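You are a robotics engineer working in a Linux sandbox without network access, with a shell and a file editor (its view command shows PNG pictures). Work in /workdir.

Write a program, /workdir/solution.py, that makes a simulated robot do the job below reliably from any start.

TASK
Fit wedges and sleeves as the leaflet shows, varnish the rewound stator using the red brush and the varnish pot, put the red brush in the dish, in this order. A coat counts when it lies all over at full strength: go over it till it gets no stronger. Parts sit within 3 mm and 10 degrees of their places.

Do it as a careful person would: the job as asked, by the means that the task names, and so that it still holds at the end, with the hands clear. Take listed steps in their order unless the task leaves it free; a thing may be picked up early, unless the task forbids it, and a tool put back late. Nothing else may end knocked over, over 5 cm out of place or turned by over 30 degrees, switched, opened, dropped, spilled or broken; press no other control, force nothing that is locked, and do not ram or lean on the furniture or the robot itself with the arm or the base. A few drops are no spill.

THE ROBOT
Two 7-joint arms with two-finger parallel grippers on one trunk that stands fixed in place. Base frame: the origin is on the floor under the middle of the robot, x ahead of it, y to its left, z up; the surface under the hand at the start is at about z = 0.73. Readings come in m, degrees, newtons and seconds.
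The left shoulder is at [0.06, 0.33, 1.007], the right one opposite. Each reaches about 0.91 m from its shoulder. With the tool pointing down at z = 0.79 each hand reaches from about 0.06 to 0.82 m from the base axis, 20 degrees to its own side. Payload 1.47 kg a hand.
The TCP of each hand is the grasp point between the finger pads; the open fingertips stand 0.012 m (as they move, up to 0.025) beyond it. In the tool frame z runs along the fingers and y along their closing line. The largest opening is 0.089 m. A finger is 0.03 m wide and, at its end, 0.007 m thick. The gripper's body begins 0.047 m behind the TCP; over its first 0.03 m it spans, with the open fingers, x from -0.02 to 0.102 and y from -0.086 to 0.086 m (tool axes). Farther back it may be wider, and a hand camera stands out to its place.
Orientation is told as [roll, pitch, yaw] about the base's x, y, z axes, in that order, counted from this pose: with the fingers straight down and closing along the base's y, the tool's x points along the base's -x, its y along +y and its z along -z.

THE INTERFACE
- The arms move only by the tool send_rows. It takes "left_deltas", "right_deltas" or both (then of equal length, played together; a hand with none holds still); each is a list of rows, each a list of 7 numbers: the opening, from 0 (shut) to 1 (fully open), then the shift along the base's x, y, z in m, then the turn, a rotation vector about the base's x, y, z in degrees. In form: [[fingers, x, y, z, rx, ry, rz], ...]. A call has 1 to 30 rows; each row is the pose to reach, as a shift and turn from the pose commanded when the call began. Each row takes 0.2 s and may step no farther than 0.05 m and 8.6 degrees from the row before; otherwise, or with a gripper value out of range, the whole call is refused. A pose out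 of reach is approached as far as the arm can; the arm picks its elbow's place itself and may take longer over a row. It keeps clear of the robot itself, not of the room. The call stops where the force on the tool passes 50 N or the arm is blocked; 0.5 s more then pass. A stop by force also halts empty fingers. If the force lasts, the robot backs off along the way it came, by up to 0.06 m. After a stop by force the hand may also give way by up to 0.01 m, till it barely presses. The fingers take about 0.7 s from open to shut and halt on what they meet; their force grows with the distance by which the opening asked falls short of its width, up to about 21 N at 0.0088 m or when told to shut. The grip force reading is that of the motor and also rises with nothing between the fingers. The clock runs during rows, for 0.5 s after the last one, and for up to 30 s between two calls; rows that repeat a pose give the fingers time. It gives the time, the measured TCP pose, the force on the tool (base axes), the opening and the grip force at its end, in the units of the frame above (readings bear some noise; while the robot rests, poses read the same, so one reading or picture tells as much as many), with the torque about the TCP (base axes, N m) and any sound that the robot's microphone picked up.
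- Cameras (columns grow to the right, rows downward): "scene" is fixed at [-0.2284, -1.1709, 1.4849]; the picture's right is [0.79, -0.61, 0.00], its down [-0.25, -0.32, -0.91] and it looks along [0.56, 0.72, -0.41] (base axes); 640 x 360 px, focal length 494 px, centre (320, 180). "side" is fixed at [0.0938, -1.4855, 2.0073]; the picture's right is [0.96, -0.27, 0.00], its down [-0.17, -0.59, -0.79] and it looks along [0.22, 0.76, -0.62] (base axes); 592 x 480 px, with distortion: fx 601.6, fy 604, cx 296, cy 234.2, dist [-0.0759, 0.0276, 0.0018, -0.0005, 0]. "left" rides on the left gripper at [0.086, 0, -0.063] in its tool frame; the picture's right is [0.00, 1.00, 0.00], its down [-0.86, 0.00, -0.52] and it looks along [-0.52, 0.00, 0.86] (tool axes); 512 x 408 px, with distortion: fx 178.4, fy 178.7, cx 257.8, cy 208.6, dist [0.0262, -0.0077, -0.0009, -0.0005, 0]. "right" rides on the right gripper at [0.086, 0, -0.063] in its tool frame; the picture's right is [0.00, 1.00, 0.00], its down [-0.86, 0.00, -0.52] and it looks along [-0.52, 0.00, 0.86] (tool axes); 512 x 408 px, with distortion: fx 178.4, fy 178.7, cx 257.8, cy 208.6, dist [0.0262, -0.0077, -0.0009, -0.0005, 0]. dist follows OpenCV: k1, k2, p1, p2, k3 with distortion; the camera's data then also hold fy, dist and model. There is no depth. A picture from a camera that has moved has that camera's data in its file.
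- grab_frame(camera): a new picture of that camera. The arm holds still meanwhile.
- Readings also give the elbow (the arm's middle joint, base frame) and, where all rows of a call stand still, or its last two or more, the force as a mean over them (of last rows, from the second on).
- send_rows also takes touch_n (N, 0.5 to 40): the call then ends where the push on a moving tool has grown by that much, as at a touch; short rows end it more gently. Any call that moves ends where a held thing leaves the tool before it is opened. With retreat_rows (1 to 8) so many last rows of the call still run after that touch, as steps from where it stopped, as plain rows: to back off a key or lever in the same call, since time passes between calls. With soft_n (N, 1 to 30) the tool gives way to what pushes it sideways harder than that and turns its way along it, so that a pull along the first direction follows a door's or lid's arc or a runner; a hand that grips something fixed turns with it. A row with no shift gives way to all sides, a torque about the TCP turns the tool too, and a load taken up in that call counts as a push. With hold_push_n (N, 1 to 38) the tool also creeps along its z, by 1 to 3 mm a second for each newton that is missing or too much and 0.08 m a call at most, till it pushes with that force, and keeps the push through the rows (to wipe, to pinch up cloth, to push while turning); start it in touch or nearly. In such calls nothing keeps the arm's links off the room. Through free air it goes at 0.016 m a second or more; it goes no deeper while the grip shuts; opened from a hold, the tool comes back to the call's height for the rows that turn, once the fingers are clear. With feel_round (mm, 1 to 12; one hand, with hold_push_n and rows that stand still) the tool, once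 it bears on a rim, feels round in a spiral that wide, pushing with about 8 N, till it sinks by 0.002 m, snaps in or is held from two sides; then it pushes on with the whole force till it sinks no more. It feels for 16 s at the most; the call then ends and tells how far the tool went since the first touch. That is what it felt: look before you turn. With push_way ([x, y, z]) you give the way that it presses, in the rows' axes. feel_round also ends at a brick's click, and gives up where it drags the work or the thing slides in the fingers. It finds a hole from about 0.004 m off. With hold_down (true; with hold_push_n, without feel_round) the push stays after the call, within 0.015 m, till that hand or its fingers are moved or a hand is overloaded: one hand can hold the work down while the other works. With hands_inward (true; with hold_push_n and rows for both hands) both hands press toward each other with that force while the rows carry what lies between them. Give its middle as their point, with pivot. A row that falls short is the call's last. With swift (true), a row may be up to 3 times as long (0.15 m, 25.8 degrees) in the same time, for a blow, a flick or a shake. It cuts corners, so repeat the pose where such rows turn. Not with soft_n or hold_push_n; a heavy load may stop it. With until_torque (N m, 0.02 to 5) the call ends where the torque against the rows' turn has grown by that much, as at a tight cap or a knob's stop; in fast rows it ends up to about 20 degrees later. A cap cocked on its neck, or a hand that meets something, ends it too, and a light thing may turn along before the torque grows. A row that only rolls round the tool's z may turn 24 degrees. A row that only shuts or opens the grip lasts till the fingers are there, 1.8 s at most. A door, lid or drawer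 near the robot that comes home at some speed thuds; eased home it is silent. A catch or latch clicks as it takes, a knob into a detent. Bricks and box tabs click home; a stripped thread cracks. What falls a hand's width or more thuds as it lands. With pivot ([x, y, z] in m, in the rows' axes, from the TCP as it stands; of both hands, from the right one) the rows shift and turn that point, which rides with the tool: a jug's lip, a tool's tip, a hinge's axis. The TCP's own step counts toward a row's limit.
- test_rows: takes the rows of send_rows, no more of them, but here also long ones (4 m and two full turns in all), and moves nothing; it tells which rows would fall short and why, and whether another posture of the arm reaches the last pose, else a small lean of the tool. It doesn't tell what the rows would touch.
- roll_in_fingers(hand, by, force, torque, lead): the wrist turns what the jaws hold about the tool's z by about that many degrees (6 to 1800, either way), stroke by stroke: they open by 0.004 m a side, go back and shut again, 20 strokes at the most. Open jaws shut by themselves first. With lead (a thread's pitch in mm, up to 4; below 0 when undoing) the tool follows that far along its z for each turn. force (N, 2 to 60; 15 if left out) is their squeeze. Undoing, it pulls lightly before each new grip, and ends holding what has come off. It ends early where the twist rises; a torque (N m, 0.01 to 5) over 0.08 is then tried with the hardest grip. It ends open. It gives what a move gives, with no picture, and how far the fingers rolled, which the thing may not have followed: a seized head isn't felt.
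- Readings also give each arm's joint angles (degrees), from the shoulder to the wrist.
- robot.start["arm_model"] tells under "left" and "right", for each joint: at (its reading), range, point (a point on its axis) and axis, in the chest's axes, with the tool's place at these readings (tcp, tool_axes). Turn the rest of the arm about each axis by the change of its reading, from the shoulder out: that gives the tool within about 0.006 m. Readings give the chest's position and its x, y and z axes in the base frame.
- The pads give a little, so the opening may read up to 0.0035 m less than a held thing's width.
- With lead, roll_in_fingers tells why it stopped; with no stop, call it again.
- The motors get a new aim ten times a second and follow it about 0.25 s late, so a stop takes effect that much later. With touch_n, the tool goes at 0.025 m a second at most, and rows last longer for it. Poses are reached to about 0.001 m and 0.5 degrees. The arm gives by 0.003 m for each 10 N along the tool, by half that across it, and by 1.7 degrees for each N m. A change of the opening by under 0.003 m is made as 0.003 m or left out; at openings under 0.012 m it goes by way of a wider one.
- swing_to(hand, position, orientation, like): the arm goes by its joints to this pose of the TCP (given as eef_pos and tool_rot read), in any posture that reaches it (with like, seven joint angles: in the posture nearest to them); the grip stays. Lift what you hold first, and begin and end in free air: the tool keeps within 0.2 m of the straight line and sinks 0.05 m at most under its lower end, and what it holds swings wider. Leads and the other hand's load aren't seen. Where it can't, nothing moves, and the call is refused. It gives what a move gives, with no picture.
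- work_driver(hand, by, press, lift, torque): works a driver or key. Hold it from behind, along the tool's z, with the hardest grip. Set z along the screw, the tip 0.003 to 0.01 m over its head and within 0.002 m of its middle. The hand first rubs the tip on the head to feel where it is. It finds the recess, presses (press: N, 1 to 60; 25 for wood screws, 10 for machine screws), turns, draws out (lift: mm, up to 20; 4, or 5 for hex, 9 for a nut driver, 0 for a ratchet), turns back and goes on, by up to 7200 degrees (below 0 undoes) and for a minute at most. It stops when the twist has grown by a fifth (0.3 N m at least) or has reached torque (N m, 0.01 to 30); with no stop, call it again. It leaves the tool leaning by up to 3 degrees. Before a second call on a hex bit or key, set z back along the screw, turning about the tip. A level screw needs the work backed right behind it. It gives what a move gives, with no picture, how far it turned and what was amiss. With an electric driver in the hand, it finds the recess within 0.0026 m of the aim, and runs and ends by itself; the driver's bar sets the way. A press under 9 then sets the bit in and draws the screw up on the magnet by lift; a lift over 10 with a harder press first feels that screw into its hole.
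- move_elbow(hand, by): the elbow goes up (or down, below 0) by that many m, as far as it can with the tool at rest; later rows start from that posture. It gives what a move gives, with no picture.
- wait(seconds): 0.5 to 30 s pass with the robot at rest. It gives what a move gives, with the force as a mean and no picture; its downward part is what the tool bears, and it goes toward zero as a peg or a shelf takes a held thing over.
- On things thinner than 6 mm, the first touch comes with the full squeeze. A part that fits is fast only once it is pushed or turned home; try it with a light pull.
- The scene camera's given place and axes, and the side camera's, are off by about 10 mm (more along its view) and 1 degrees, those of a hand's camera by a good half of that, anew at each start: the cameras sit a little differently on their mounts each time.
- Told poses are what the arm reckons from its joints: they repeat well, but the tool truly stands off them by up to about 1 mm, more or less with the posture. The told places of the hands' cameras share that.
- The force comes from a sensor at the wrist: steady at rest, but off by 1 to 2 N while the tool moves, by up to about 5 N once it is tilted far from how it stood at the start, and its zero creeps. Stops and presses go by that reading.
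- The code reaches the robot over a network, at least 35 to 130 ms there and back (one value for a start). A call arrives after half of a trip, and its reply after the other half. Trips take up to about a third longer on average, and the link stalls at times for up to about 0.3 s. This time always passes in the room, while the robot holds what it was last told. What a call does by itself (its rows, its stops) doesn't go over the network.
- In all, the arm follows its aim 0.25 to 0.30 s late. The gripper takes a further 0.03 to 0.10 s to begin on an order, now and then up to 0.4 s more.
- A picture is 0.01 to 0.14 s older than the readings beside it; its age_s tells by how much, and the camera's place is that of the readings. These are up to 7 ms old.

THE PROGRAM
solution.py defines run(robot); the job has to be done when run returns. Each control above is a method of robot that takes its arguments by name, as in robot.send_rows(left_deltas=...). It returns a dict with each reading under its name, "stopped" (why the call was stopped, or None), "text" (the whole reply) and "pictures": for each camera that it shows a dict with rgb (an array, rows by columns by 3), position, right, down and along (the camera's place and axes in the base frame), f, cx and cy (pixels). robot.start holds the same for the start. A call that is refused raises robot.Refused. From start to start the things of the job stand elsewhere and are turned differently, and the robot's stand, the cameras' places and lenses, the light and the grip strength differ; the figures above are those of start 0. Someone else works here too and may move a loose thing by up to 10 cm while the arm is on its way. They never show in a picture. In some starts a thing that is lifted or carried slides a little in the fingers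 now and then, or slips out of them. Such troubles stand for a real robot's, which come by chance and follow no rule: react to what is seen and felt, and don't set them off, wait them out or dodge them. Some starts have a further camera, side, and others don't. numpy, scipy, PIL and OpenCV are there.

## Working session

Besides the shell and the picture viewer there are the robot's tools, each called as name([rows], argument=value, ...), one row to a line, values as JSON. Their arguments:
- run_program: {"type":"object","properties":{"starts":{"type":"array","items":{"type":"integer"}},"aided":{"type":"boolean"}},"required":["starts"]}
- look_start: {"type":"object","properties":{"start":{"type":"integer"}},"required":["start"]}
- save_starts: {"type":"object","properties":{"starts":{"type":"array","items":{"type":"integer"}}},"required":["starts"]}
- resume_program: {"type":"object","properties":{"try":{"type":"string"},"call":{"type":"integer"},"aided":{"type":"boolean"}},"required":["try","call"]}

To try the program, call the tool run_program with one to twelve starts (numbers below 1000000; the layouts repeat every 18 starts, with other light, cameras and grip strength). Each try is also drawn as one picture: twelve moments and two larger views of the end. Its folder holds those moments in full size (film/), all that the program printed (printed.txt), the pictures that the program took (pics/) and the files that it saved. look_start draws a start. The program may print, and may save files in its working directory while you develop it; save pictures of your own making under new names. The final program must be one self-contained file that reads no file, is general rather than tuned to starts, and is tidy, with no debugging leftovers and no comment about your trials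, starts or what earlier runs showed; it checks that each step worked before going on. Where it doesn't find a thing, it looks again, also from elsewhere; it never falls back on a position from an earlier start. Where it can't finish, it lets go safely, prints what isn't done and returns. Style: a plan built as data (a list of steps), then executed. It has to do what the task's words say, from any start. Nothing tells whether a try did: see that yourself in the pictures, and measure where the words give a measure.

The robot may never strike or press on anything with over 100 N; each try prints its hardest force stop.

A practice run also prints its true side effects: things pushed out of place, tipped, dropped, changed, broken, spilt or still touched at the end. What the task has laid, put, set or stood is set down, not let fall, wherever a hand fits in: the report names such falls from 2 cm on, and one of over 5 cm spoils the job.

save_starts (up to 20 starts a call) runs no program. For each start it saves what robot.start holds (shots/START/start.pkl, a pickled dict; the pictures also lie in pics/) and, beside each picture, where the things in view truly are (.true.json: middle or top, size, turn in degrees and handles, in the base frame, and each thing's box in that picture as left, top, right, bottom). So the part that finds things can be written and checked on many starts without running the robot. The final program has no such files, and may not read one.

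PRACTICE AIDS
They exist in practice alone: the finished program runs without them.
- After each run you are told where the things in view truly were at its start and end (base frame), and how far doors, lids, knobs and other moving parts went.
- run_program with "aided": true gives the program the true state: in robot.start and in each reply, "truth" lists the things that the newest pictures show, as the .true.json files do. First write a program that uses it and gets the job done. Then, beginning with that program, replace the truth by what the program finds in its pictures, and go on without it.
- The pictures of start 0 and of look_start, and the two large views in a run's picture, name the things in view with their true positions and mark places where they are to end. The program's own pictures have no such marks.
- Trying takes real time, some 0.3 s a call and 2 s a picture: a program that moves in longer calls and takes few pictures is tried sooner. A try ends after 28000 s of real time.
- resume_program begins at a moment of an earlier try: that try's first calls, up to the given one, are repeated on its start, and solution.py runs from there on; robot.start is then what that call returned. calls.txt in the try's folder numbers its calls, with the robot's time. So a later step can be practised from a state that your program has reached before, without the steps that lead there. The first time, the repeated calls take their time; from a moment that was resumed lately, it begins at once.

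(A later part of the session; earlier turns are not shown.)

```bash
cd /workdir; mkdir -p tmp; cat > tmp/overview.py <<'E'
import cv2,numpy as np,json,glob
ims=[]
for s in range(18):
    im=cv2.imread(f'shots/{s}/pics/000_scene.png'); cv2.putText(im,str(s),(5,25),0,0.9,(0,255,255),2); ims.append(im)
for k in range(2):
    cv2.imwrite(f'tmp/ov{k}.png',np.vstack([np.hstack(ims[k*9+r*3:k*9+r*3+3]) for r in range(3)]))
for s in range(18):
    th={}
    for c in ['left','right','scene','side']:
        for t in json.load(open(f'shots/{s}/pics/000_{c}.true.json'))['things']:
            th[(t['name'],tuple(t.get('centre',t.get('top'))))]=t
    print('--',s)
    for k,t in sorted(th.items()): print('  ',t['name'],k[1],t['size'],t['yaw'],t.get('tilt'),t.get('foot_top_z'))
E
python3 tmp/overview.py
```

```text
-- 0
   blue sleeve (0.4, 0.141, 0.761) [0.008, 0.008, 0.042] -90.0 0 [0.74, 0.782]
   blue sleeve (0.4, 0.177, 0.761) [0.008, 0.008, 0.042] -90.0 0 [0.74, 0.782]
   dish (0.6, -0.409, 0.734) [0.076, 0.19] -106.0 None None
   red brush (0.381, -0.341, 0.737) [0.156, 0.026, 0.015] 135.0 0 [0.73, 0.745]
   rewound stator (0.454, -0.025, 0.812) [0.186, 0.205, 0.158] -162.0 0 [0.733, 0.891]
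   slot wedge (0.538, 0.195, 0.768) [0.003, 0.006, 0.064] 0.0 6 [0.736, 0.8]
   slot wedge (0.538, 0.231, 0.768) [0.003, 0.006, 0.064] 0.0 6 [0.736, 0.8]
   slot wedge (0.578, 0.231, 0.768) [0.003, 0.006, 0.064] 0.0 6 [0.736, 0.8]
   varnish pot (0.621, -0.261, 0.761) [0.09, 0.09, 0.062] -121.0 0 [0.73, 0.792]
   yellow sleeve (0.4, 0.213, 0.761) [0.008, 0.008, 0.042] -90.0 0 [0.74, 0.782]
   yellow sleeve (0.4, 0.249, 0.761) [0.008, 0.008, 0.042] -90.0 0 [0.74, 0.782]
-- 1
   blue sleeve (0.5, 0.141, 0.761) [0.008, 0.008, 0.042] -90.0 0 [0.74, 0.782]
   blue sleeve (0.5, 0.177, 0.761) [0.008, 0.008, 0.042] -90.0 0 [0.74, 0.782]
   red brush (0.62, -0.243, 0.737) [0.156, 0.026, 0.015] -168.0 0 [0.73, 0.745]
   rewound stator (0.54, -0.022, 0.812) [0.186, 0.205, 0.158] 148.0 0 [0.733, 0.891]
   slot wedge (0.592, 0.159, 0.768) [0.003, 0.006, 0.064] 0.0 6 [0.736, 0.8]
   slot wedge (0.592, 0.195, 0.768) [0.003, 0.006, 0.064] 0.0 6 [0.736, 0.8]
   slot wedge (0.592, 0.231, 0.768) [0.003, 0.006, 0.064] 0.0 6 [0.736, 0.8]
   slot wedge (0.638, 0.159, 0.768) [0.003, 0.006, 0.064] 0.0 6 [0.736, 0.8]
   slot wedge (0.638, 0.195, 0.768) [0.003, 0.006, 0.064] 0.0 6 [0.736, 0.8]
   slot wedge (0.638, 0.231, 0.768) [0.003, 0.006, 0.064] 0.0 6 [0.736, 0.8]
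   slot wedge (0.672, 0.159, 0.768) [0.003, 0.006, 0.064] 0.0 6 [0.736, 0.8]
   slot wedge (0.678, 0.195, 0.768) [0.003, 0.006, 0.064] 0.0 6 [0.736, 0.8]
   slot wedge (0.678, 0.231, 0.768) [0.003, 0.006, 0.064] 0.0 6 [0.736, 0.8]
   varnish pot (0.83, -0.222, 0.761) [0.09, 0.09, 0.062] 171.0 0 [0.73, 0.792]
   yellow sleeve (0.5, 0.213, 0.761) [0.008, 0.008, 0.042] -90.0 0 [0.74, 0.782]
   yellow sleeve (0.5, 0.249, 0.761) [0.008, 0.008, 0.042] -90.0 0 [0.74, 0.782]
-- 2
   blue sleeve (0.55, 0.291, 0.761) [0.008, 0.008, 0.042] -90.0 0 [0.74, 0.782]
   blue sleeve (0.55, 0.327, 0.761) [0.008, 0.008, 0.042] -90.0 0 [0.74, 0.782]
   red brush (0.495, -0.122, 0.737) [0.156, 0.026, 0.015] 100.0 0 [0.73, 0.745]
   rewound stator (0.648, 0.148, 0.812) [0.186, 0.205, 0.158] 100.0 0 [0.733, 0.891]
   slot wedge (0.642, 0.309, 0.768) [0.003, 0.006, 0.064] 0.0 6 [0.736, 0.8]
   slot wedge (0.642, 0.345, 0.768) [0.003, 0.006, 0.064] 0.0 6 [0.736, 0.8]
   slot wedge (0.642, 0.381, 0.768) [0.003, 0.006, 0.064] 0.0 6 [0.736, 0.8]
   slot wedge (0.688, 0.309, 0.768) [0.003, 0.006, 0.064] 0.0 6 [0.736, 0.8]
   slot wedge (0.688, 0.345, 0.768) [0.003, 0.006, 0.064] 0.0 6 [0.736, 0.8]
   slot wedge (0.688, 0.381, 0.768) [0.003, 0.006, 0.064] 0.0 6 [0.736, 0.8]
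   slot wedge (0.722, 0.309, 0.768) [0.003, 0.006, 0.064] 0.0 6 [0.736, 0.8]
   slot wedge (0.728, 0.345, 0.768) [0.003, 0.006, 0.064] 0.0 6 [0.736, 0.8]
   slot wedge (0.728, 0.381, 0.768) [0.003, 0.006, 0.064] 0.0 6 [0.736, 0.8]
   varnish pot (0.83, -0.099, 0.761) [0.09, 0.09, 0.062] 83.0 0 [0.73, 0.792]
   yellow sleeve (0.55, 0.363, 0.761) [0.008, 0.008, 0.042] -90.0 0 [0.74, 0.782]
   yellow sleeve (0.55, 0.399, 0.761) [0.008, 0.008, 0.042] -90.0 0 [0.74, 0.782]
-- 3
   blue sleeve (0.5, 0.291, 0.761) [0.008, 0.008, 0.042] -90.0 0 [0.74, 0.782]
   blue sleeve (0.5, 0.327, 0.761) [0.008, 0.008, 0.042] -90.0 0 [0.74, 0.782]
   red brush (0.536, -0.098, 0.737) [0.156, 0.026, 0.015] 71.0 0 [0.73, 0.745]
   rewound stator (0.657, 0.174, 0.812) [0.186, 0.205, 0.158] -179.0 0 [0.733, 0.891]
   slot wedge (0.592, 0.309, 0.768) [0.003, 0.006, 0.064] 0.0 6 [0.736, 0.8]
   slot wedge (0.592, 0.345, 0.768) [0.003, 0.006, 0.064] 0.0 6 [0.736, 0.8]
   slot wedge (0.592, 0.381, 0.768) [0.003, 0.006, 0.064] 0.0 6 [0.736, 0.8]
   slot wedge (0.638, 0.309, 0.768) [0.003, 0.006, 0.064] 0.0 6 [0.736, 0.8]
   slot wedge (0.638, 0.345, 0.768) [0.003, 0.006, 0.064] 0.0 6 [0.736, 0.8]
   slot wedge (0.638, 0.381, 0.768) [0.003, 0.006, 0.064] 0.0 6 [0.736, 0.8]
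   slot wedge (0.672, 0.309, 0.768) [0.003, 0.006, 0.064] 0.0 6 [0.736, 0.8]
   slot wedge (0.678, 0.345, 0.768) [0.003, 0.006, 0.064] 0.0 6 [0.736, 0.8]
   slot wedge (0.678, 0.381, 0.768) [0.003, 0.006, 0.064] 0.0 6 [0.736, 0.8]
   varnish pot (0.666, -0.105, 0.761) [0.09, 0.09, 0.062] 18.0 0 [0.73, 0.792]
   yellow sleeve (0.5, 0.363, 0.761) [0.008, 0.008, 0.042] -90.0 0 [0.74, 0.782]
   yellow sleeve (0.5, 0.399, 0.761) [0.008, 0.008, 0.042] -90.0 0 [0.74, 0.782]
-- 4
   blue sleeve (0.45, 0.241, 0.761) [0.008, 0.008, 0.042] -90.0 0 [0.74, 0.782]
   blue sleeve (0.45, 0.277, 0.761) [0.008, 0.008, 0.042] -90.0 0 [0.74, 0.782]
   red brush (0.424, -0.267, 0.737) [0.156, 0.026, 0.015] 124.0 0 [0.73, 0.745]
   rewound stator (0.449, 0.088, 0.812) [0.186, 0.205, 0.158] -170.0 0 [0.733, 0.891]
   slot wedge (0.542, 0.259, 0.768) [0.003, 0.006, 0.064] 0.0 6 [0.736, 0.8]
   slot wedge (0.542, 0.295, 0.768) [0.003, 0.006, 0.064] 0.0 6 [0.736, 0.8]
   slot wedge (0.542, 0.331, 0.768) [0.003, 0.006, 0.064] 0.0 6 [0.736, 0.8]
   slot wedge (0.588, 0.259, 0.768) [0.003, 0.006, 0.064] 0.0 6 [0.736, 0.8]
   slot wedge (0.588, 0.295, 0.768) [0.003, 0.006, 0.064] 0.0 6 [0.736, 0.8]
   slot wedge (0.588, 0.331, 0.768) [0.003, 0.006, 0.064] 0.0 6 [0.736, 0.8]
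   slot wedge (0.622, 0.259, 0.768) [0.003, 0.006, 0.064] 0.0 6 [0.736, 0.8]
   slot wedge (0.628, 0.295, 0.768) [0.003, 0.006, 0.064] 0.0 6 [0.736, 0.8]
   slot wedge (0.628, 0.331, 0.768) [0.003, 0.006, 0.064] 0.0 6 [0.736, 0.8]
   varnish pot (0.646, -0.138, 0.761) [0.09, 0.09, 0.062] -59.0 0 [0.73, 0.792]
   yellow sleeve (0.45, 0.313, 0.761) [0.008, 0.008, 0.042] -90.0 0 [0.74, 0.782]
   yellow sleeve (0.45, 0.349, 0.761) [0.008, 0.008, 0.042] -90.0 0 [0.74, 0.782]
-- 5
   blue sleeve (0.45, 0.091, 0.761) [0.008, 0.008, 0.042] -90.0 0 [0.74, 0.782]
   blue sleeve (0.45, 0.127, 0.761) [0.008, 0.008, 0.042] -90.0 0 [0.74, 0.782]
   dish (0.633, -0.392, 0.734) [0.076, 0.19] -66.0 None None
   red brush (0.359, 0.047, 0.737) [0.156, 0.026, 0.015] -96.0 0 [0.73, 0.745]
   rewound stator (0.611, -0.036, 0.812) [0.186, 0.205, 0.158] 106.0 0 [0.733, 0.891]
   slot wedge (0.588, 0.109, 0.768) [0.003, 0.006, 0.064] 0.0 6 [0.736, 0.8]
   slot wedge (0.588, 0.145, 0.768) [0.003, 0.006, 0.064] 0.0 6 [0.736, 0.8]
   slot wedge (0.588, 0.181, 0.768) [0.003, 0.006, 0.064] 0.0 6 [0.736, 0.8]
   slot wedge (0.628, 0.145, 0.768) [0.003, 0.006, 0.064] 0.0 6 [0.736, 0.8]
   slot wedge (0.628, 0.181, 0.768) [0.003, 0.006, 0.064] 0.0 6 [0.736, 0.8]
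   varnish pot (0.413, -0.356, 0.761) [0.09, 0.09, 0.062] -16.0 0 [0.73, 0.792]
   yellow sleeve (0.45, 0.163, 0.761) [0.008, 0.008, 0.042] -90.0 0 [0.74, 0.782]
   yellow sleeve (0.45, 0.199, 0.761) [0.008, 0.008, 0.042] -90.0 0 [0.74, 0.782]
-- 6
   blue sleeve (0.5, 0.141, 0.761) [0.008, 0.008, 0.042] -90.0 0 [0.74, 0.782]
   blue sleeve (0.5, 0.177, 0.761) [0.008, 0.008, 0.042] -90.0 0 [0.74, 0.782]
   dish (0.742, -0.282, 0.734) [0.076, 0.19] 2.0 None None
   red brush (0.467, -0.247, 0.737) [0.156, 0.026, 0.015] 116.0 0 [0.73, 0.745]
   rewound stator (0.547, 0.007, 0.812) [0.186, 0.205, 0.158] 88.0 0 [0.733, 0.891]
   slot wedge (0.592, 0.159, 0.768) [0.003, 0.006, 0.064] 0.0 6 [0.736, 0.8]
   slot wedge (0.638, 0.159, 0.768) [0.003, 0.006, 0.064] 0.0 6 [0.736, 0.8]
   slot wedge (0.638, 0.195, 0.768) [0.003, 0.006, 0.064] 0.0 6 [0.736, 0.8]
   slot wedge (0.638, 0.231, 0.768) [0.003, 0.006, 0.064] 0.0 6 [0.736, 0.8]
   slot wedge (0.678, 0.195, 0.768) [0.003, 0.006, 0.064] 0.0 6 [0.736, 0.8]
   slot wedge (0.678, 0.231, 0.768) [0.003, 0.006, 0.064] 0.0 6 [0.736, 0.8]
   varnish pot (0.609, -0.286, 0.761) [0.09, 0.09, 0.062] -139.0 0 [0.73, 0.792]
   yellow sleeve (0.5, 0.213, 0.761) [0.008, 0.008, 0.042] -90.0 0 [0.74, 0.782]
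   yellow sleeve (0.5, 0.249, 0.761) [0.008, 0.008, 0.042] -90.0 0 [0.74, 0.782]
-- 7
   blue sleeve (0.45, 0.241, 0.761) [0.008, 0.008, 0.042] -90.0 0 [0.74, 0.782]
   blue sleeve (0.45, 0.277, 0.761) [0.008, 0.008, 0.042] -90.0 0 [0.74, 0.782]
   red brush (0.521, -0.087, 0.737) [0.156, 0.026, 0.015] -177.0 0 [0.73, 0.745]
   rewound stator (0.525, 0.076, 0.812) [0.186, 0.205, 0.158] -95.0 0 [0.733, 0.891]
   slot wedge (0.542, 0.259, 0.768) [0.003, 0.006, 0.064] 0.0 6 [0.736, 0.8]
   slot wedge (0.542, 0.295, 0.768) [0.003, 0.006, 0.064] 0.0 6 [0.736, 0.8]
   slot wedge (0.542, 0.331, 0.768) [0.003, 0.006, 0.064] 0.0 6 [0.736, 0.8]
   slot wedge (0.588, 0.259, 0.768) [0.003, 0.006, 0.064] 0.0 6 [0.736, 0.8]
   slot wedge (0.588, 0.295, 0.768) [0.003, 0.006, 0.064] 0.0 6 [0.736, 0.8]
   slot wedge (0.588, 0.331, 0.768) [0.003, 0.006, 0.064] 0.0 6 [0.736, 0.8]
   slot wedge (0.622, 0.259, 0.768) [0.003, 0.006, 0.064] 0.0 6 [0.736, 0.8]
   slot wedge (0.628, 0.295, 0.768) [0.003, 0.006, 0.064] 0.0 6 [0.736, 0.8]
   slot wedge (0.628, 0.331, 0.768) [0.003, 0.006, 0.064] 0.0 6 [0.736, 0.8]
   varnish pot (0.716, -0.191, 0.761) [0.09, 0.09, 0.062] -44.0 0 [0.73, 0.792]
   yellow sleeve (0.45, 0.313, 0.761) [0.008, 0.008, 0.042] -90.0 0 [0.74, 0.782]
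   yellow sleeve (0.45, 0.349, 0.761) [0.008, 0.008, 0.042] -90.0 0 [0.74, 0.782]
-- 8
   blue sleeve (0.55, 0.191, 0.761) [0.008, 0.008, 0.042] -90.0 0 [0.74, 0.782]
   blue sleeve (0.55, 0.227, 0.761) [0.008, 0.008, 0.042] -90.0 0 [0.74, 0.782]
   dish (0.74, -0.353, 0.734) [0.076, 0.19] -114.0 None None
   red brush (0.588, -0.297, 0.737) [0.156, 0.026, 0.015] -84.0 0 [0.73, 0.745]
   rewound stator (0.542, 0.005, 0.812) [0.186, 0.205, 0.158] -173.0 0 [0.733, 0.891]
   slot wedge (0.642, 0.281, 0.768) [0.003, 0.006, 0.064] 0.0 6 [0.736, 0.8]
   slot wedge (0.688, 0.209, 0.768) [0.003, 0.006, 0.064] 0.0 6 [0.736, 0.8]
   slot wedge (0.688, 0.245, 0.768) [0.003, 0.006, 0.064] 0.0 6 [0.736, 0.8]
   slot wedge (0.688, 0.281, 0.768) [0.003, 0.006, 0.064] 0.0 6 [0.736, 0.8]
   slot wedge (0.728, 0.245, 0.768) [0.003, 0.006, 0.064] 0.0 6 [0.736, 0.8]
   slot wedge (0.728, 0.281, 0.768) [0.003, 0.006, 0.064] 0.0 6 [0.736, 0.8]
   varnish pot (0.783, -0.2, 0.761) [0.09, 0.09, 0.062] 165.0 0 [0.73, 0.792]
   yellow sleeve (0.55, 0.263, 0.761) [0.008, 0.008, 0.042] -90.0 0 [0.74, 0.782]
   yellow sleeve (0.55, 0.299, 0.761) [0.008, 0.008, 0.042] -90.0 0 [0.74, 0.782]
-- 9
   blue sleeve (0.5, 0.141, 0.761) [0.008, 0.008, 0.042] -90.0 0 [0.74, 0.782]
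   blue sleeve (0.5, 0.177, 0.761) [0.008, 0.008, 0.042] -90.0 0 [0.74, 0.782]
   dish (0.65, -0.425, 0.734) [0.076, 0.19] -90.0 None None
   red brush (0.441, -0.225, 0.738) [0.156, 0.026, 0.015] 58.0 1 [0.73, 0.746]
   rewound stator (0.637, -0.05, 0.812) [0.186, 0.205, 0.158] -16.0 0 [0.733, 0.891]
   slot wedge (0.592, 0.159, 0.768) [0.003, 0.006, 0.064] 0.0 6 [0.736, 0.8]
   slot wedge (0.592, 0.195, 0.768) [0.003, 0.006, 0.064] 0.0 6 [0.736, 0.8]
   slot wedge (0.592, 0.231, 0.768) [0.003, 0.006, 0.064] 0.0 6 [0.736, 0.8]
   slot wedge (0.638, 0.159, 0.768) [0.003, 0.006, 0.064] 0.0 6 [0.736, 0.8]
   slot wedge (0.638, 0.195, 0.768) [0.003, 0.006, 0.064] 0.0 6 [0.736, 0.8]
   slot wedge (0.638, 0.231, 0.768) [0.003, 0.006, 0.064] 0.0 6 [0.736, 0.8]
   slot wedge (0.678, 0.195, 0.768) [0.003, 0.006, 0.064] 0.0 6 [0.736, 0.8]
   slot wedge (0.678, 0.231, 0.768) [0.003, 0.006, 0.064] 0.0 6 [0.736, 0.8]
   varnish pot (0.598, -0.255, 0.761) [0.09, 0.09, 0.062] -162.0 0 [0.73, 0.792]
   yellow sleeve (0.5, 0.213, 0.761) [0.008, 0.008, 0.042] -90.0 0 [0.74, 0.782]
   yellow sleeve (0.5, 0.249, 0.761) [0.008, 0.008, 0.042] -90.0 0 [0.74, 0.782]
-- 10
   blue sleeve (0.4, 0.091, 0.761) [0.008, 0.008, 0.042] -90.0 0 [0.74, 0.782]
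   blue sleeve (0.4, 0.127, 0.761) [0.008, 0.008, 0.042] -90.0 0 [0.74, 0.782]
   dish (0.54, -0.412, 0.734) [0.076, 0.19] -75.0 None None
   red brush (0.423, -0.272, 0.737) [0.156, 0.026, 0.015] -8.0 0 [0.73, 0.745]
   rewound stator (0.577, -0.068, 0.812) [0.186, 0.205, 0.158] 107.0 0 [0.733, 0.891]
   slot wedge (0.538, 0.109, 0.768) [0.003, 0.006, 0.064] 0.0 6 [0.736, 0.8]
   slot wedge (0.538, 0.145, 0.768) [0.003, 0.006, 0.064] 0.0 6 [0.736, 0.8]
   slot wedge (0.538, 0.181, 0.768) [0.003, 0.006, 0.064] 0.0 6 [0.736, 0.8]
   slot wedge (0.578, 0.145, 0.768) [0.003, 0.006, 0.064] 0.0 6 [0.736, 0.8]
   slot wedge (0.578, 0.181, 0.768) [0.003, 0.006, 0.064] 0.0 6 [0.736, 0.8]
   varnish pot (0.587, -0.27, 0.761) [0.09, 0.09, 0.062] -166.0 0 [0.73, 0.792]
   yellow sleeve (0.4, 0.163, 0.761) [0.008, 0.008, 0.042] -90.0 0 [0.74, 0.782]
   yellow sleeve (0.4, 0.199, 0.761) [0.008, 0.008, 0.042] -90.0 0 [0.74, 0.782]
-- 11
   blue sleeve (0.55, 0.141, 0.761) [0.008, 0.008, 0.042] -90.0 0 [0.74, 0.782]
   blue sleeve (0.55, 0.177, 0.761) [0.008, 0.008, 0.042] -90.0 0 [0.74, 0.782]
   dish (0.674, -0.43, 0.734) [0.076, 0.19] -90.0 None None
   red brush (0.511, -0.349, 0.737) [0.156, 0.026, 0.015] 117.0 0 [0.73, 0.745]
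   rewound stator (0.725, 0.008, 0.812) [0.186, 0.205, 0.158] -167.0 0 [0.733, 0.891]
   slot wedge (0.642, 0.195, 0.768) [0.003, 0.006, 0.064] 0.0 6 [0.736, 0.8]
   slot wedge (0.688, 0.159, 0.768) [0.003, 0.006, 0.064] 0.0 6 [0.736, 0.8]
   slot wedge (0.688, 0.195, 0.768) [0.003, 0.006, 0.064] 0.0 6 [0.736, 0.8]
   slot wedge (0.688, 0.231, 0.768) [0.003, 0.006, 0.064] 0.0 6 [0.736, 0.8]
   slot wedge (0.728, 0.195, 0.768) [0.003, 0.006, 0.064] 0.0 6 [0.736, 0.8]
   slot wedge (0.728, 0.231, 0.768) [0.003, 0.006, 0.064] 0.0 6 [0.736, 0.8]
   varnish pot (0.638, -0.295, 0.761) [0.09, 0.09, 0.062] -66.0 0 [0.73, 0.792]
   yellow sleeve (0.55, 0.213, 0.761) [0.008, 0.008, 0.042] -90.0 0 [0.74, 0.782]
   yellow sleeve (0.55, 0.249, 0.761) [0.008, 0.008, 0.042] -90.0 0 [0.74, 0.782]
-- 12
   blue sleeve (0.45, 0.091, 0.761) [0.008, 0.008, 0.042] -90.0 0 [0.74, 0.782]
   blue sleeve (0.45, 0.127, 0.761) [0.008, 0.008, 0.042] -90.0 0 [0.74, 0.782]
   dish (0.619, -0.466, 0.734) [0.076, 0.19] -93.0 None None
   red brush (0.508, -0.292, 0.737) [0.156, 0.026, 0.015] 64.0 0 [0.73, 0.745]
   rewound stator (0.457, -0.029, 0.812) [0.186, 0.205, 0.158] 94.0 0 [0.733, 0.891]
   slot wedge (0.588, 0.109, 0.768) [0.003, 0.006, 0.064] 0.0 6 [0.736, 0.8]
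   slot wedge (0.588, 0.145, 0.768) [0.003, 0.006, 0.064] 0.0 6 [0.736, 0.8]
   slot wedge (0.588, 0.181, 0.768) [0.003, 0.006, 0.064] 0.0 6 [0.736, 0.8]
   slot wedge (0.622, 0.109, 0.768) [0.003, 0.006, 0.064] 0.0 6 [0.736, 0.8]
   slot wedge (0.628, 0.145, 0.768) [0.003, 0.006, 0.064] 0.0 6 [0.736, 0.8]
   slot wedge (0.628, 0.181, 0.768) [0.003, 0.006, 0.064] 0.0 6 [0.736, 0.8]
   varnish pot (0.642, -0.346, 0.761) [0.09, 0.09, 0.062] 83.0 0 [0.73, 0.792]
   yellow sleeve (0.45, 0.163, 0.761) [0.008, 0.008, 0.042] -90.0 0 [0.74, 0.782]
   yellow sleeve (0.45, 0.199, 0.761) [0.008, 0.008, 0.042] -90.0 0 [0.74, 0.782]
-- 13
   blue sleeve (0.4, 0.191, 0.761) [0.008, 0.008, 0.042] -90.0 0 [0.74, 0.782]
   blue sleeve (0.4, 0.227, 0.761) [0.008, 0.008, 0.042] -90.0 0 [0.74, 0.782]
   red brush (0.317, 0.061, 0.737) [0.156, 0.026, 0.015] -89.0 0 [0.73, 0.745]
   rewound stator (0.526, -0.006, 0.812) [0.186, 0.205, 0.158] -95.0 0 [0.733, 0.891]
   slot wedge (0.492, 0.209, 0.768) [0.003, 0.006, 0.064] 0.0 6 [0.736, 0.8]
   slot wedge (0.492, 0.245, 0.768) [0.003, 0.006, 0.064] 0.0 6 [0.736, 0.8]
   slot wedge (0.492, 0.281, 0.768) [0.003, 0.006, 0.064] 0.0 6 [0.736, 0.8]
   slot wedge (0.538, 0.209, 0.768) [0.003, 0.006, 0.064] 0.0 6 [0.736, 0.8]
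   slot wedge (0.538, 0.245, 0.768) [0.003, 0.006, 0.064] 0.0 6 [0.736, 0.8]
   slot wedge (0.538, 0.281, 0.768) [0.003, 0.006, 0.064] 0.0 6 [0.736, 0.8]
   slot wedge (0.572, 0.209, 0.768) [0.003, 0.006, 0.064] 0.0 6 [0.736, 0.8]
   slot wedge (0.578, 0.245, 0.768) [0.003, 0.006, 0.064] 0.0 6 [0.736, 0.8]
   slot wedge (0.578, 0.281, 0.768) [0.003, 0.006, 0.064] 0.0 6 [0.736, 0.8]
   varnish pot (0.63, -0.203, 0.761) [0.09, 0.09, 0.062] -72.0 0 [0.73, 0.792]
   yellow sleeve (0.4, 0.263, 0.761) [0.008, 0.008, 0.042] -90.0 0 [0.74, 0.782]
   yellow sleeve (0.4, 0.299, 0.761) [0.008, 0.008, 0.042] -90.0 0 [0.74, 0.782]
-- 14
   blue sleeve (0.4, 0.091, 0.761) [0.008, 0.008, 0.042] -90.0 0 [0.74, 0.782]
   blue sleeve (0.4, 0.127, 0.761) [0.008, 0.008, 0.042] -90.0 0 [0.74, 0.782]
   red brush (0.409, -0.333, 0.737) [0.156, 0.026, 0.015] -152.0 0 [0.73, 0.745]
   rewound stator (0.589, -0.068, 0.812) [0.186, 0.205, 0.158] 118.0 0 [0.733, 0.891]
   slot wedge (0.492, 0.109, 0.768) [0.003, 0.006, 0.064] 0.0 6 [0.736, 0.8]
   slot wedge (0.492, 0.145, 0.768) [0.003, 0.006, 0.064] 0.0 6 [0.736, 0.8]
   slot wedge (0.492, 0.181, 0.768) [0.003, 0.006, 0.064] 0.0 6 [0.736, 0.8]
   slot wedge (0.538, 0.109, 0.768) [0.003, 0.006, 0.064] 0.0 6 [0.736, 0.8]
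   slot wedge (0.538, 0.145, 0.768) [0.003, 0.006, 0.064] 0.0 6 [0.736, 0.8]
   slot wedge (0.538, 0.181, 0.768) [0.003, 0.006, 0.064] 0.0 6 [0.736, 0.8]
   slot wedge (0.572, 0.109, 0.768) [0.003, 0.006, 0.064] 0.0 6 [0.736, 0.8]
   slot wedge (0.578, 0.145, 0.768) [0.003, 0.006, 0.064] 0.0 6 [0.736, 0.8]
   slot wedge (0.578, 0.181, 0.768) [0.003, 0.006, 0.064] 0.0 6 [0.736, 0.8]
   varnish pot (0.584, -0.288, 0.761) [0.09, 0.09, 0.062] 106.0 0 [0.73, 0.792]
   yellow sleeve (0.4, 0.163, 0.761) [0.008, 0.008, 0.042] -90.0 0 [0.74, 0.782]
   yellow sleeve (0.4, 0.199, 0.761) [0.008, 0.008, 0.042] -90.0 0 [0.74, 0.782]
-- 15
   blue sleeve (0.45, 0.141, 0.761) [0.008, 0.008, 0.042] -90.0 0 [0.74, 0.782]
   blue sleeve (0.45, 0.177, 0.761) [0.008, 0.008, 0.042] -90.0 0 [0.74, 0.782]
   dish (0.607, -0.402, 0.734) [0.076, 0.19] -70.0 None None
   red brush (0.412, -0.265, 0.737) [0.156, 0.026, 0.015] 117.0 0 [0.73, 0.745]
   rewound stator (0.532, -0.025, 0.812) [0.186, 0.205, 0.158] -109.0 0 [0.733, 0.891]
   varnish pot (0.703, -0.249, 0.761) [0.09, 0.09, 0.062] 115.0 0 [0.73, 0.792]
   yellow sleeve (0.45, 0.213, 0.761) [0.008, 0.008, 0.042] -90.0 0 [0.74, 0.782]
   yellow sleeve (0.45, 0.249, 0.761) [0.008, 0.008, 0.042] -90.0 0 [0.74, 0.782]
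-- 16
   blue sleeve (0.45, 0.091, 0.761) [0.008, 0.008, 0.042] -90.0 0 [0.74, 0.782]
   blue sleeve (0.45, 0.127, 0.761) [0.008, 0.008, 0.042] -90.0 0 [0.74, 0.782]
   red brush (0.478, -0.283, 0.737) [0.156, 0.026, 0.015] 0.0 0 [0.73, 0.745]
   rewound stator (0.604, -0.104, 0.812) [0.186, 0.205, 0.158] -115.0 0 [0.733, 0.891]
   slot wedge (0.542, 0.109, 0.768) [0.003, 0.006, 0.064] 0.0 6 [0.736, 0.8]
   slot wedge (0.542, 0.145, 0.768) [0.003, 0.006, 0.064] 0.0 6 [0.736, 0.8]
   slot wedge (0.542, 0.181, 0.768) [0.003, 0.006, 0.064] 0.0 6 [0.736, 0.8]
   slot wedge (0.588, 0.109, 0.768) [0.003, 0.006, 0.064] 0.0 6 [0.736, 0.8]
   slot wedge (0.588, 0.145, 0.768) [0.003, 0.006, 0.064] 0.0 6 [0.736, 0.8]
   slot wedge (0.588, 0.181, 0.768) [0.003, 0.006, 0.064] 0.0 6 [0.736, 0.8]
   slot wedge (0.622, 0.109, 0.768) [0.003, 0.006, 0.064] 0.0 6 [0.736, 0.8]
   slot wedge (0.628, 0.145, 0.768) [0.003, 0.006, 0.064] 0.0 6 [0.736, 0.8]
   slot wedge (0.628, 0.181, 0.768) [0.003, 0.006, 0.064] 0.0 6 [0.736, 0.8]
   varnish pot (0.713, -0.327, 0.761) [0.09, 0.09, 0.062] -171.0 0 [0.73, 0.792]
   yellow sleeve (0.45, 0.163, 0.761) [0.008, 0.008, 0.042] -90.0 0 [0.74, 0.782]
   yellow sleeve (0.45, 0.199, 0.761) [0.008, 0.008, 0.042] -90.0 0 [0.74, 0.782]
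-- 17
   blue sleeve (0.5, 0.141, 0.761) [0.008, 0.008, 0.042] -90.0 0 [0.74, 0.782]
   blue sleeve (0.5, 0.177, 0.761) [0.008, 0.008, 0.042] -90.0 0 [0.74, 0.782]
   dish (0.644, -0.427, 0.734) [0.076, 0.19] -69.0 None None
   red brush (0.548, -0.274, 0.737) [0.156, 0.026, 0.015] -153.0 0 [0.73, 0.745]
   rewound stator (0.661, -0.004, 0.812) [0.186, 0.205, 0.158] -2.0 0 [0.733, 0.891]
   slot wedge (0.638, 0.159, 0.768) [0.003, 0.006, 0.064] 0.0 6 [0.736, 0.8]
   slot wedge (0.638, 0.195, 0.768) [0.003, 0.006, 0.064] 0.0 6 [0.736, 0.8]
   slot wedge (0.638, 0.231, 0.768) [0.003, 0.006, 0.064] 0.0 6 [0.736, 0.8]
   slot wedge (0.678, 0.195, 0.768) [0.003, 0.006, 0.064] 0.0 6 [0.736, 0.8]
   slot wedge (0.678, 0.231, 0.768) [0.003, 0.006, 0.064] 0.0 6 [0.736, 0.8]
   varnish pot (0.707, -0.26, 0.761) [0.09, 0.09, 0.062] -170.0 0 [0.73, 0.792]
   yellow sleeve (0.5, 0.213, 0.761) [0.008, 0.008, 0.042] -90.0 0 [0.74, 0.782]
   yellow sleeve (0.5, 0.249, 0.761) [0.008, 0.008, 0.042] -90.0 0 [0.74, 0.782]
```

View /workdir/tmp/ov0.png

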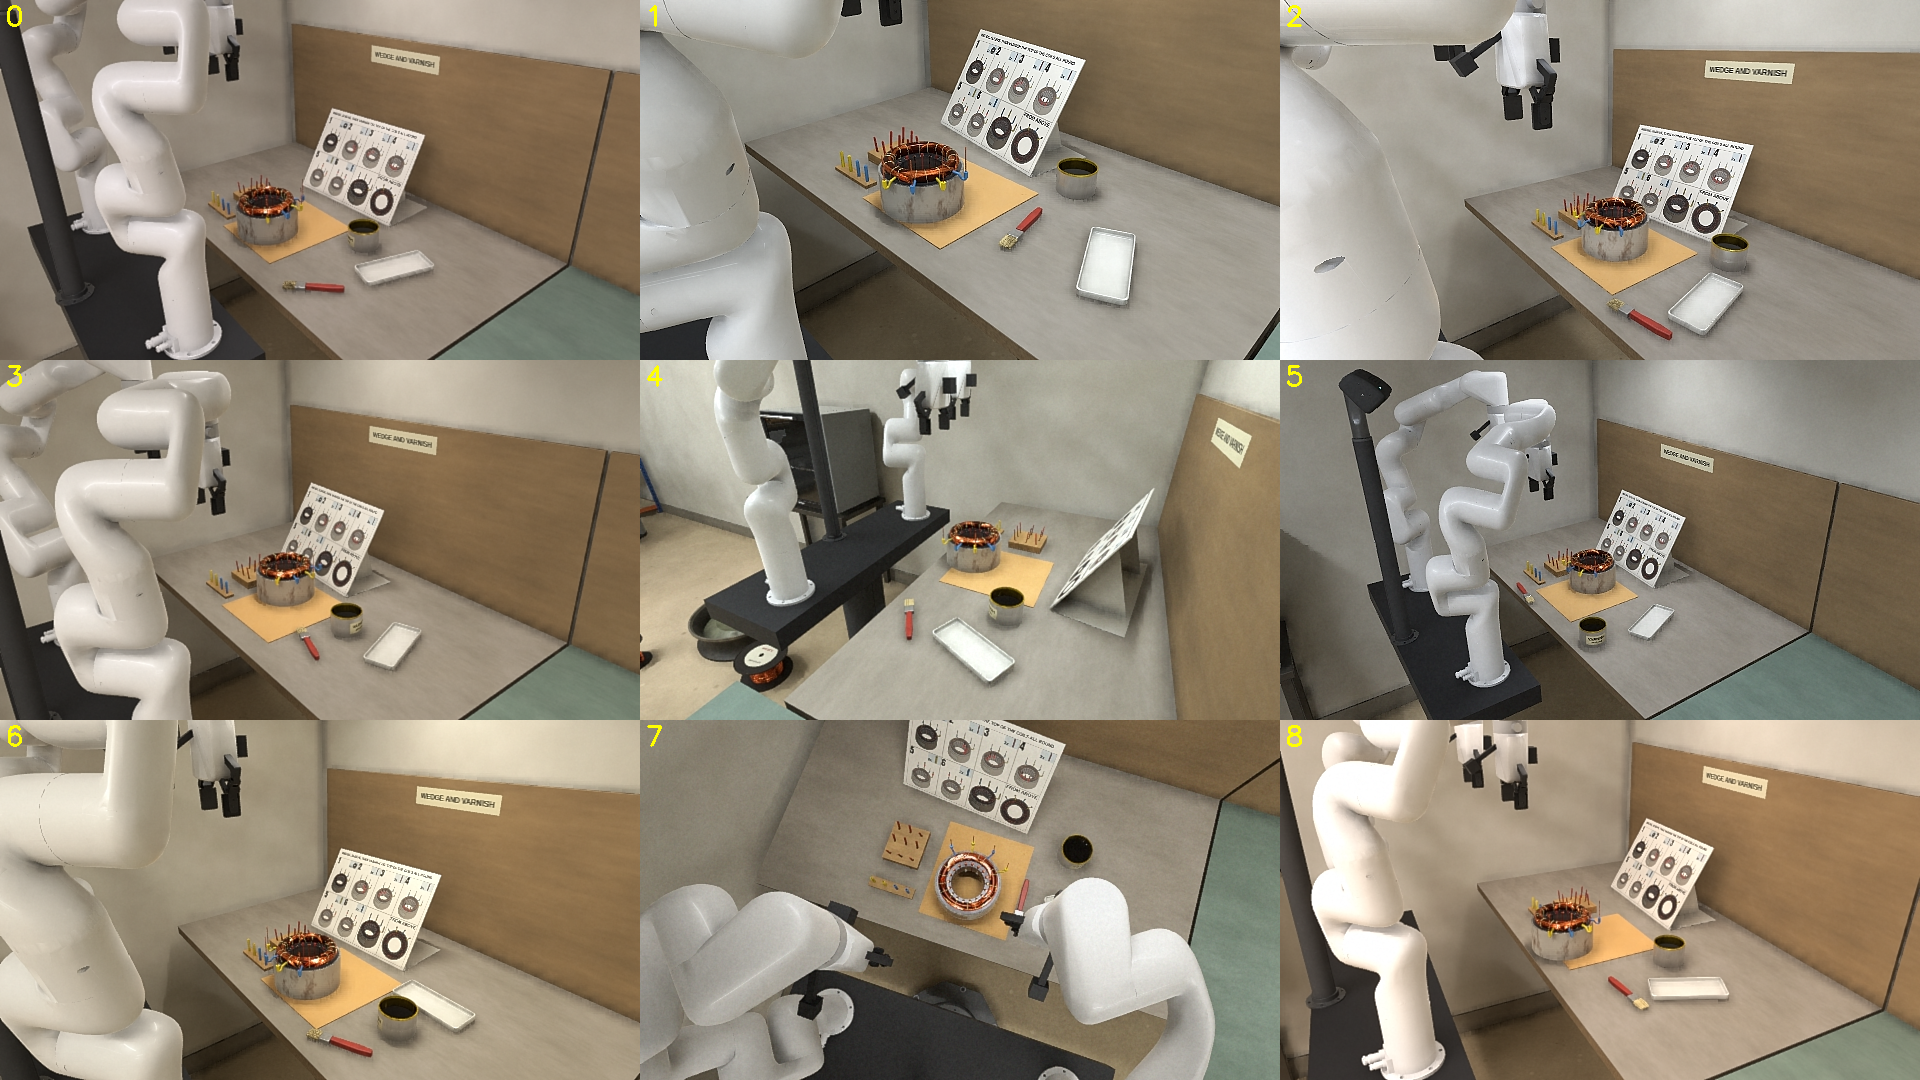

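View /workdir/tmp/ov1.png

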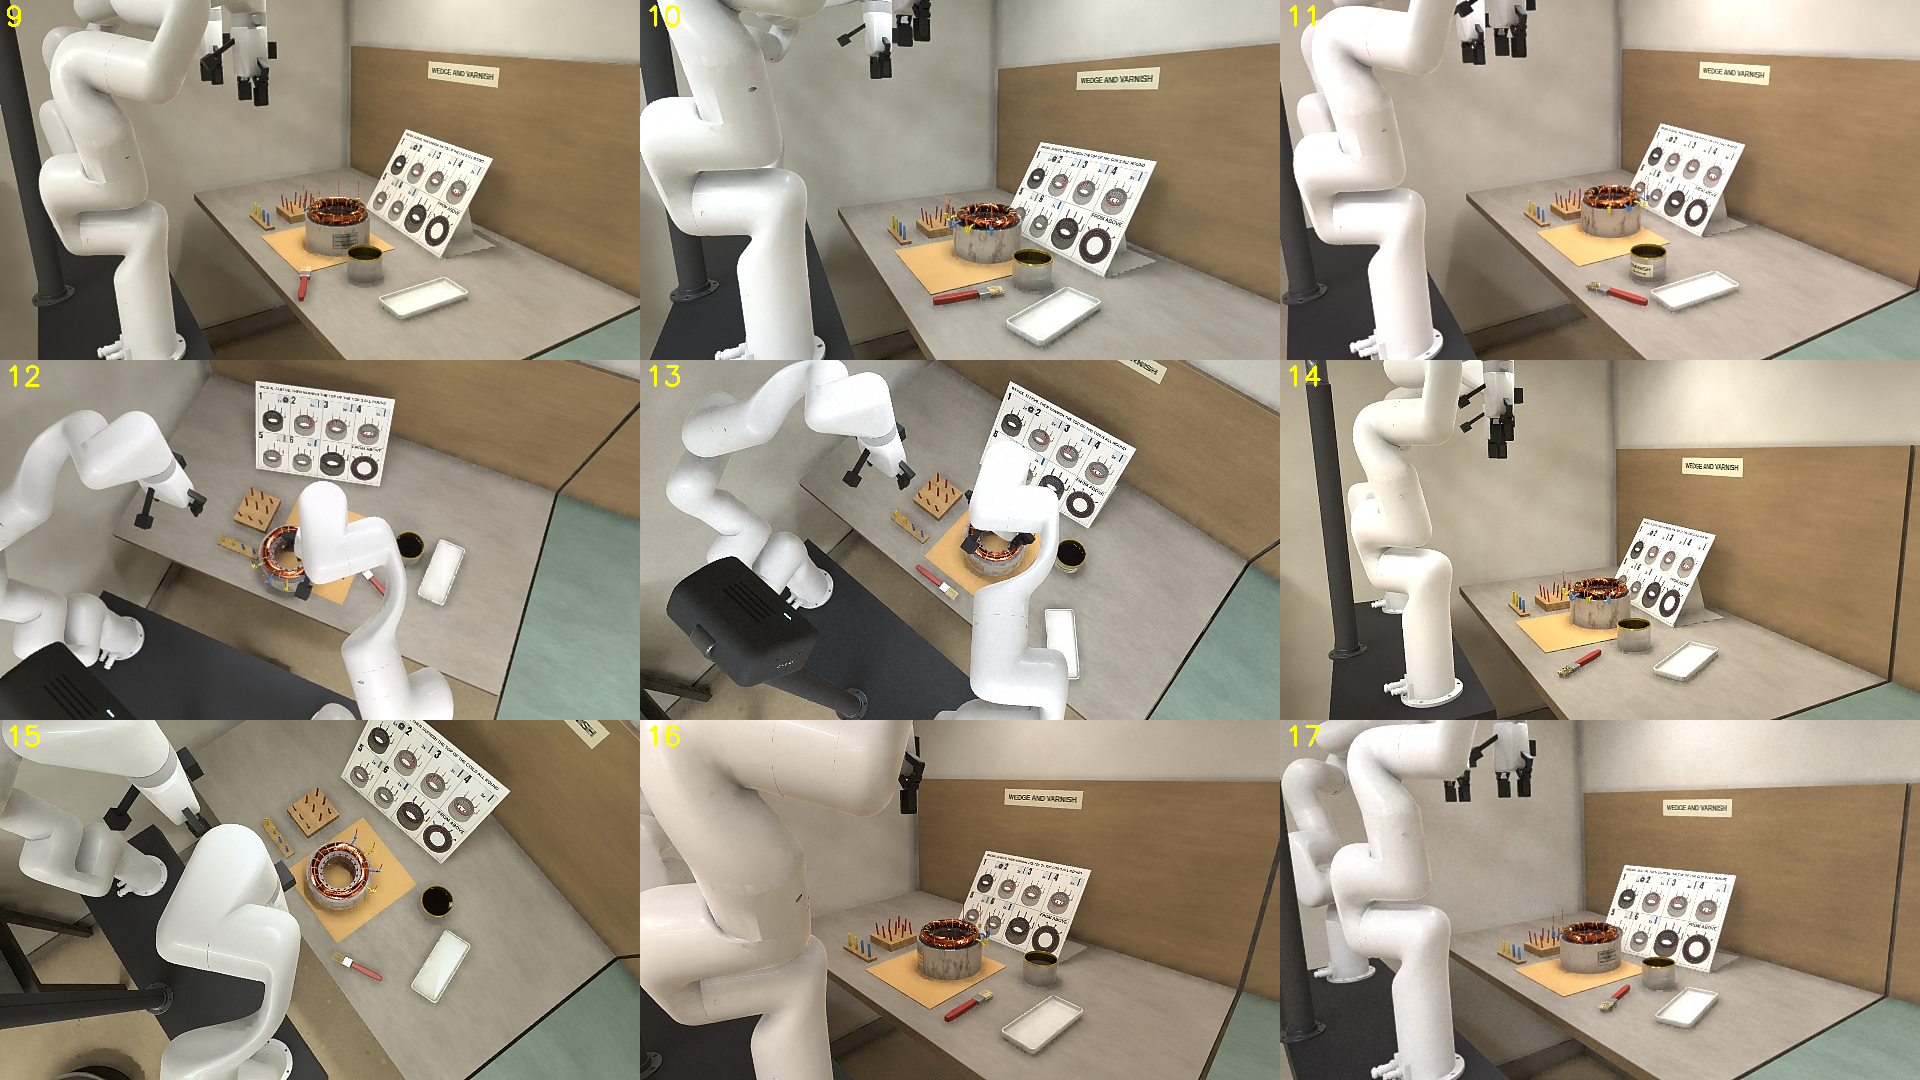

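```bash
cd /workdir; cat > tmp/base.py <<'E'
import numpy as np, cv2, time, pickle
from scipy.spatial.transform import Rotation as Rot
R0=np.diag([-1.,1.,-1.])
def rot_of(rpy): return Rot.from_euler('xyz',rpy,degrees=True).as_matrix()@R0
def rpy_of(R): return Rot.from_matrix(R@R0.T).as_euler('xyz',degrees=True)
class Arm:
    def __init__(s,robot,name):
        s.r=robot; s.n=name; st=robot.start
        s.p=np.array(st[name+'_eef_pos']); s.R=rot_of(st[name+'_tool_rot']); s.g=min(1,st[name+'_finger_gap']/0.0887); s.last=st
    def rows(s,p,R,g,step=0.04,ang=7.5):
        d=np.array(p)-s.p; rv=Rot.from_matrix(R@s.R.T).as_rotvec(degrees=True)
        n=int(max(1,np.ceil(np.linalg.norm(d)/step),np.ceil(np.linalg.norm(rv)/ang)))
        return [[float(g),*map(float,d*k/n),*map(float,rv*k/n)] for k in range(1,n+1)]
    def go(s,p=None,R=None,g=None,step=0.04,hold=1,**kw):
        p=s.p if p is None else np.array(p,float); R=s.R if R is None else R; g=s.g if g is None else g
        while True:
            rows=s.rows(p,R,g,step); part=rows[:28]; done=len(rows)<=28
            if done: part=part+[part[-1]]*hold
            res=s.r.send_rows(**{s.n+'_deltas':part},**kw); s.last=res; s.g=g
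            if res['stopped']:
                s.p=np.array(res[s.n+'_eef_pos']); s.R=rot_of(res[s.n+'_tool_rot']); print('stopped',res['stopped']); return res
            s.p=s.p+np.array(part[-1][1:4]); s.R=Rot.from_rotvec(part[-1][4:],degrees=True).as_matrix()@s.R
            if done: return res
    def pic(s,name):
        res=s.r.grab_frame(camera=s.n); p=res['pictures'][s.n]
        pickle.dump(res,open(name+'.pkl','wb')); return res
    def camat(s,c,R):
        return s.go(np.array(c)-R@np.array([0.086,0,-0.063]),R)
E
cat tmp/base.py > solution.py; cat >> solution.py <<'E'
def run(robot):
    L=Arm(robot,'left'); Rr=Arm(robot,'right')
    for t in robot.start.get('truth',[]): print(t)
    r=L.go([0.3,0.35,1.2]); print(r['text']); print(r.keys(), r['pictures'].keys())
    r=Rr.camat([0.55,-0.03,1.1],rot_of([0,-10,0])); print(r['text'])
    r=Rr.pic('a0'); print(r['text'])
    Rr.camat([0.62,-0.03,1.02],rot_of([0,-15,0])); Rr.pic('a1')
    Rr.camat([0.454,-0.025,1.05],rot_of([0,31,0])); Rr.pic('a2')
    Rr.camat([0.454,-0.025,1.0],rot_of([0,31,0])); Rr.pic('a3')
    Rr.camat([0.36,-0.025,0.99],rot_of([0,0,0])); Rr.pic('a4')
    Rr.go([0.3,-0.35,1.2],rot_of([0,0,0]))
    L.camat([0.45,0.2,0.92],rot_of([0,0,0])); L.pic('a5')
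    L.camat([0.33,0.2,0.88],rot_of([0,0,0])); L.pic('a6')
E
```

```text
(no output)
```

run_program(starts=[0], aided=true)

```text
start 0: the program ran to its end; ended at 21 s after 16 calls; force stops 0; side effects: none; picture: runs/002_start0/film.png
truly, at the start (base frame, m): slot wedge middle [0.538, 0.231, 0.768], turned 0.0 degrees; slot wedge middle [0.538, 0.195, 0.768], turned 0.0 degrees; slot wedge middle [0.578, 0.231, 0.768], turned 0.0 degrees; yellow sleeve middle [0.4, 0.249, 0.761], turned -90.0 degrees; blue sleeve middle [0.4, 0.177, 0.761], turned -90.0 degrees; yellow sleeve middle [0.4, 0.213, 0.761], turned -90.0 degrees; blue sleeve middle [0.4, 0.141, 0.761], turned -90.0 degrees; red brush middle [0.381, -0.341, 0.737], turned 135.0 degrees; rewound stator middle [0.454, -0.025, 0.812], turned -162.0 degrees; varnish pot middle [0.621, -0.261, 0.761], turned -121.0 degrees; dish top [0.6, -0.409, 0.734], turned -106.0 degrees
truly, at the end (base frame, m): slot wedge middle [0.492, 0.231, 0.768], turned 0.0 degrees; slot wedge middle [0.492, 0.195, 0.768], turned 0.0 degrees; slot wedge middle [0.492, 0.159, 0.768], turned 0.0 degrees; slot wedge middle [0.538, 0.231, 0.768], turned 0.0 degrees; slot wedge middle [0.538, 0.195, 0.768], turned 0.0 degrees; slot wedge middle [0.538, 0.159, 0.768], turned 0.0 degrees; slot wedge middle [0.578, 0.231, 0.768], turned 0.0 degrees; slot wedge middle [0.578, 0.195, 0.768], turned 0.0 degrees; slot wedge middle [0.572, 0.159, 0.768], turned 0.0 degrees; yellow sleeve middle [0.4, 0.249, 0.761], turned -90.0 degrees; blue sleeve middle [0.4, 0.177, 0.761], turned -90.0 degrees; yellow sleeve middle [0.4, 0.213, 0.761], turned -90.0 degrees; blue sleeve middle [0.4, 0.141, 0.761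], turned -90.0 degrees; red brush middle [0.381, -0.341, 0.737], turned 135.0 degrees; rewound stator middle [0.454, -0.025, 0.812], turned -162.0 degrees; varnish pot middle [0.621, -0.261, 0.761], turned -121.0 degrees
0, 'foot_top_z': [0.74, 0.782]}
{'name': 'red brush', 'centre': [0.381, -0.341, 0.737], 'size': [0.156, 0.026, 0.015], 'yaw': 135.0, 'tilt': 0, 'foot_top_z': [0.73, 0.745]}
{'name': 'rewound stator', 'centre': [0.454, -0.025, 0.812], 'size': [0.186, 0.205, 0.158], 'yaw': -162.0, 'tilt': 0, 'foot_top_z': [0.733, 0.891]}
{'name': 'varnish pot', 'centre': [0.621, -0.261, 0.761], 'size': [0.09, 0.09, 0.062], 'yaw': -121.0, 'tilt': 0, 'foot_top_z': [0.73, 0.792]}
{'name': 'dish', 'top': [0.6, -0.409, 0.734], 'size': [0.076, 0.19], 'yaw': -106.0}
time_s: 2.1
left_eef_pos: [0.2999, 0.35, 1.1997]
left_tool_rot: [0.0, 0.0, 0.0]
left_force: [0.1, 0.2, 0.1]
left_ft_torque: [-0.04, 0.01, 0.0]
left_finger_gap: 0.0887
left_grip_force: 0.1
left_joint angles: [42.1, -44.0, -21.6, 109.7, -15.9, 111.4, -159.7]
left_elbow: [-0.0519, 0.457, 1.2521]
right_eef_pos: [0.3021, -0.1055, 1.2526]
right_tool_rot: [0.0, 0.1, 0.3]
right_force: [0.1, 0.1, -0.1]
right_ft_torque: [-0.01, 0.03, 0.0]
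right_finger_gap: 0.0887
right_grip_force: 0.0
right_joint angles: [41.2, -17.2, 1.2, 85.8, 0.4, 111.5, -137.9]
right_elbow: [0.0321, -0.3529, 1.302]
left joints allow a turn about the tool's z of: [90.0, -360.0]
chest position: [0.0002, -0.0001, 1.007]
chest axes: [[1.0, 0.0001, 0.0], [-0.0001, 1.0, 0.0], [0.0, 0.0, 1.0]]
dict_keys(['stopped', 'text', 'time_s', 'left_eef_pos', 'left_tool_rot', 'left_force', 'left_ft_torque', 'left_finger_gap', 'left_grip_force', 'left_joint angles', 'left_elbow', 'right_eef_pos', 'right_tool_rot', 'right_force', 'right_ft_torque', 'right_finger_gap', 'right_grip_force', 'right_joint angles', 'right_elbow', "left joints allow a turn about the tool's z of", 'chest position', 'chest axes', 'truth', 'pictures']) dict_keys([])
time_s: 5.3
left_eef_pos: [0.2998, 0.35, 1.1998]
left_tool_rot: [0.0, 0.0, 0.0]
left_force: [0.0, 0.3, 0.3]
left_ft_torque: [-0.04, 0.0, 0.0]
left_finger_gap: 0.0887
left_grip_force: 0.0
left_joint angles: [42.1, -44.0, -21.6, 109.7, -15.9, 111.5, -159.7]
left_elbow: [-0.0519, 0.457, 1.2521]
right_eef_pos: [0.6456, -0.03, 1.0533]
right_tool_rot: [0.2, -10.2, 0.0]
right_force: [0.2, 0.0, 0.2]
right_ft_torque: [0.0, 0.03, 0.0]
right_finger_gap: 0.0887
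right_grip_force: 0.0
right_joint angles: [31.4, 31.4, -4.2, 62.5, -2.5, 77.1, -151.6]
right_elbow: [0.23, -0.2301, 1.2299]
right joints allow a turn about the tool's z of: [350.0, -30.0]
chest position: [0.0002, -0.0001, 1.007]
chest axes: [[1.0, 0.0, 0.0], [0.0, 1.0, 0.0], [0.0, 0.0, 1.0]]
taken
```

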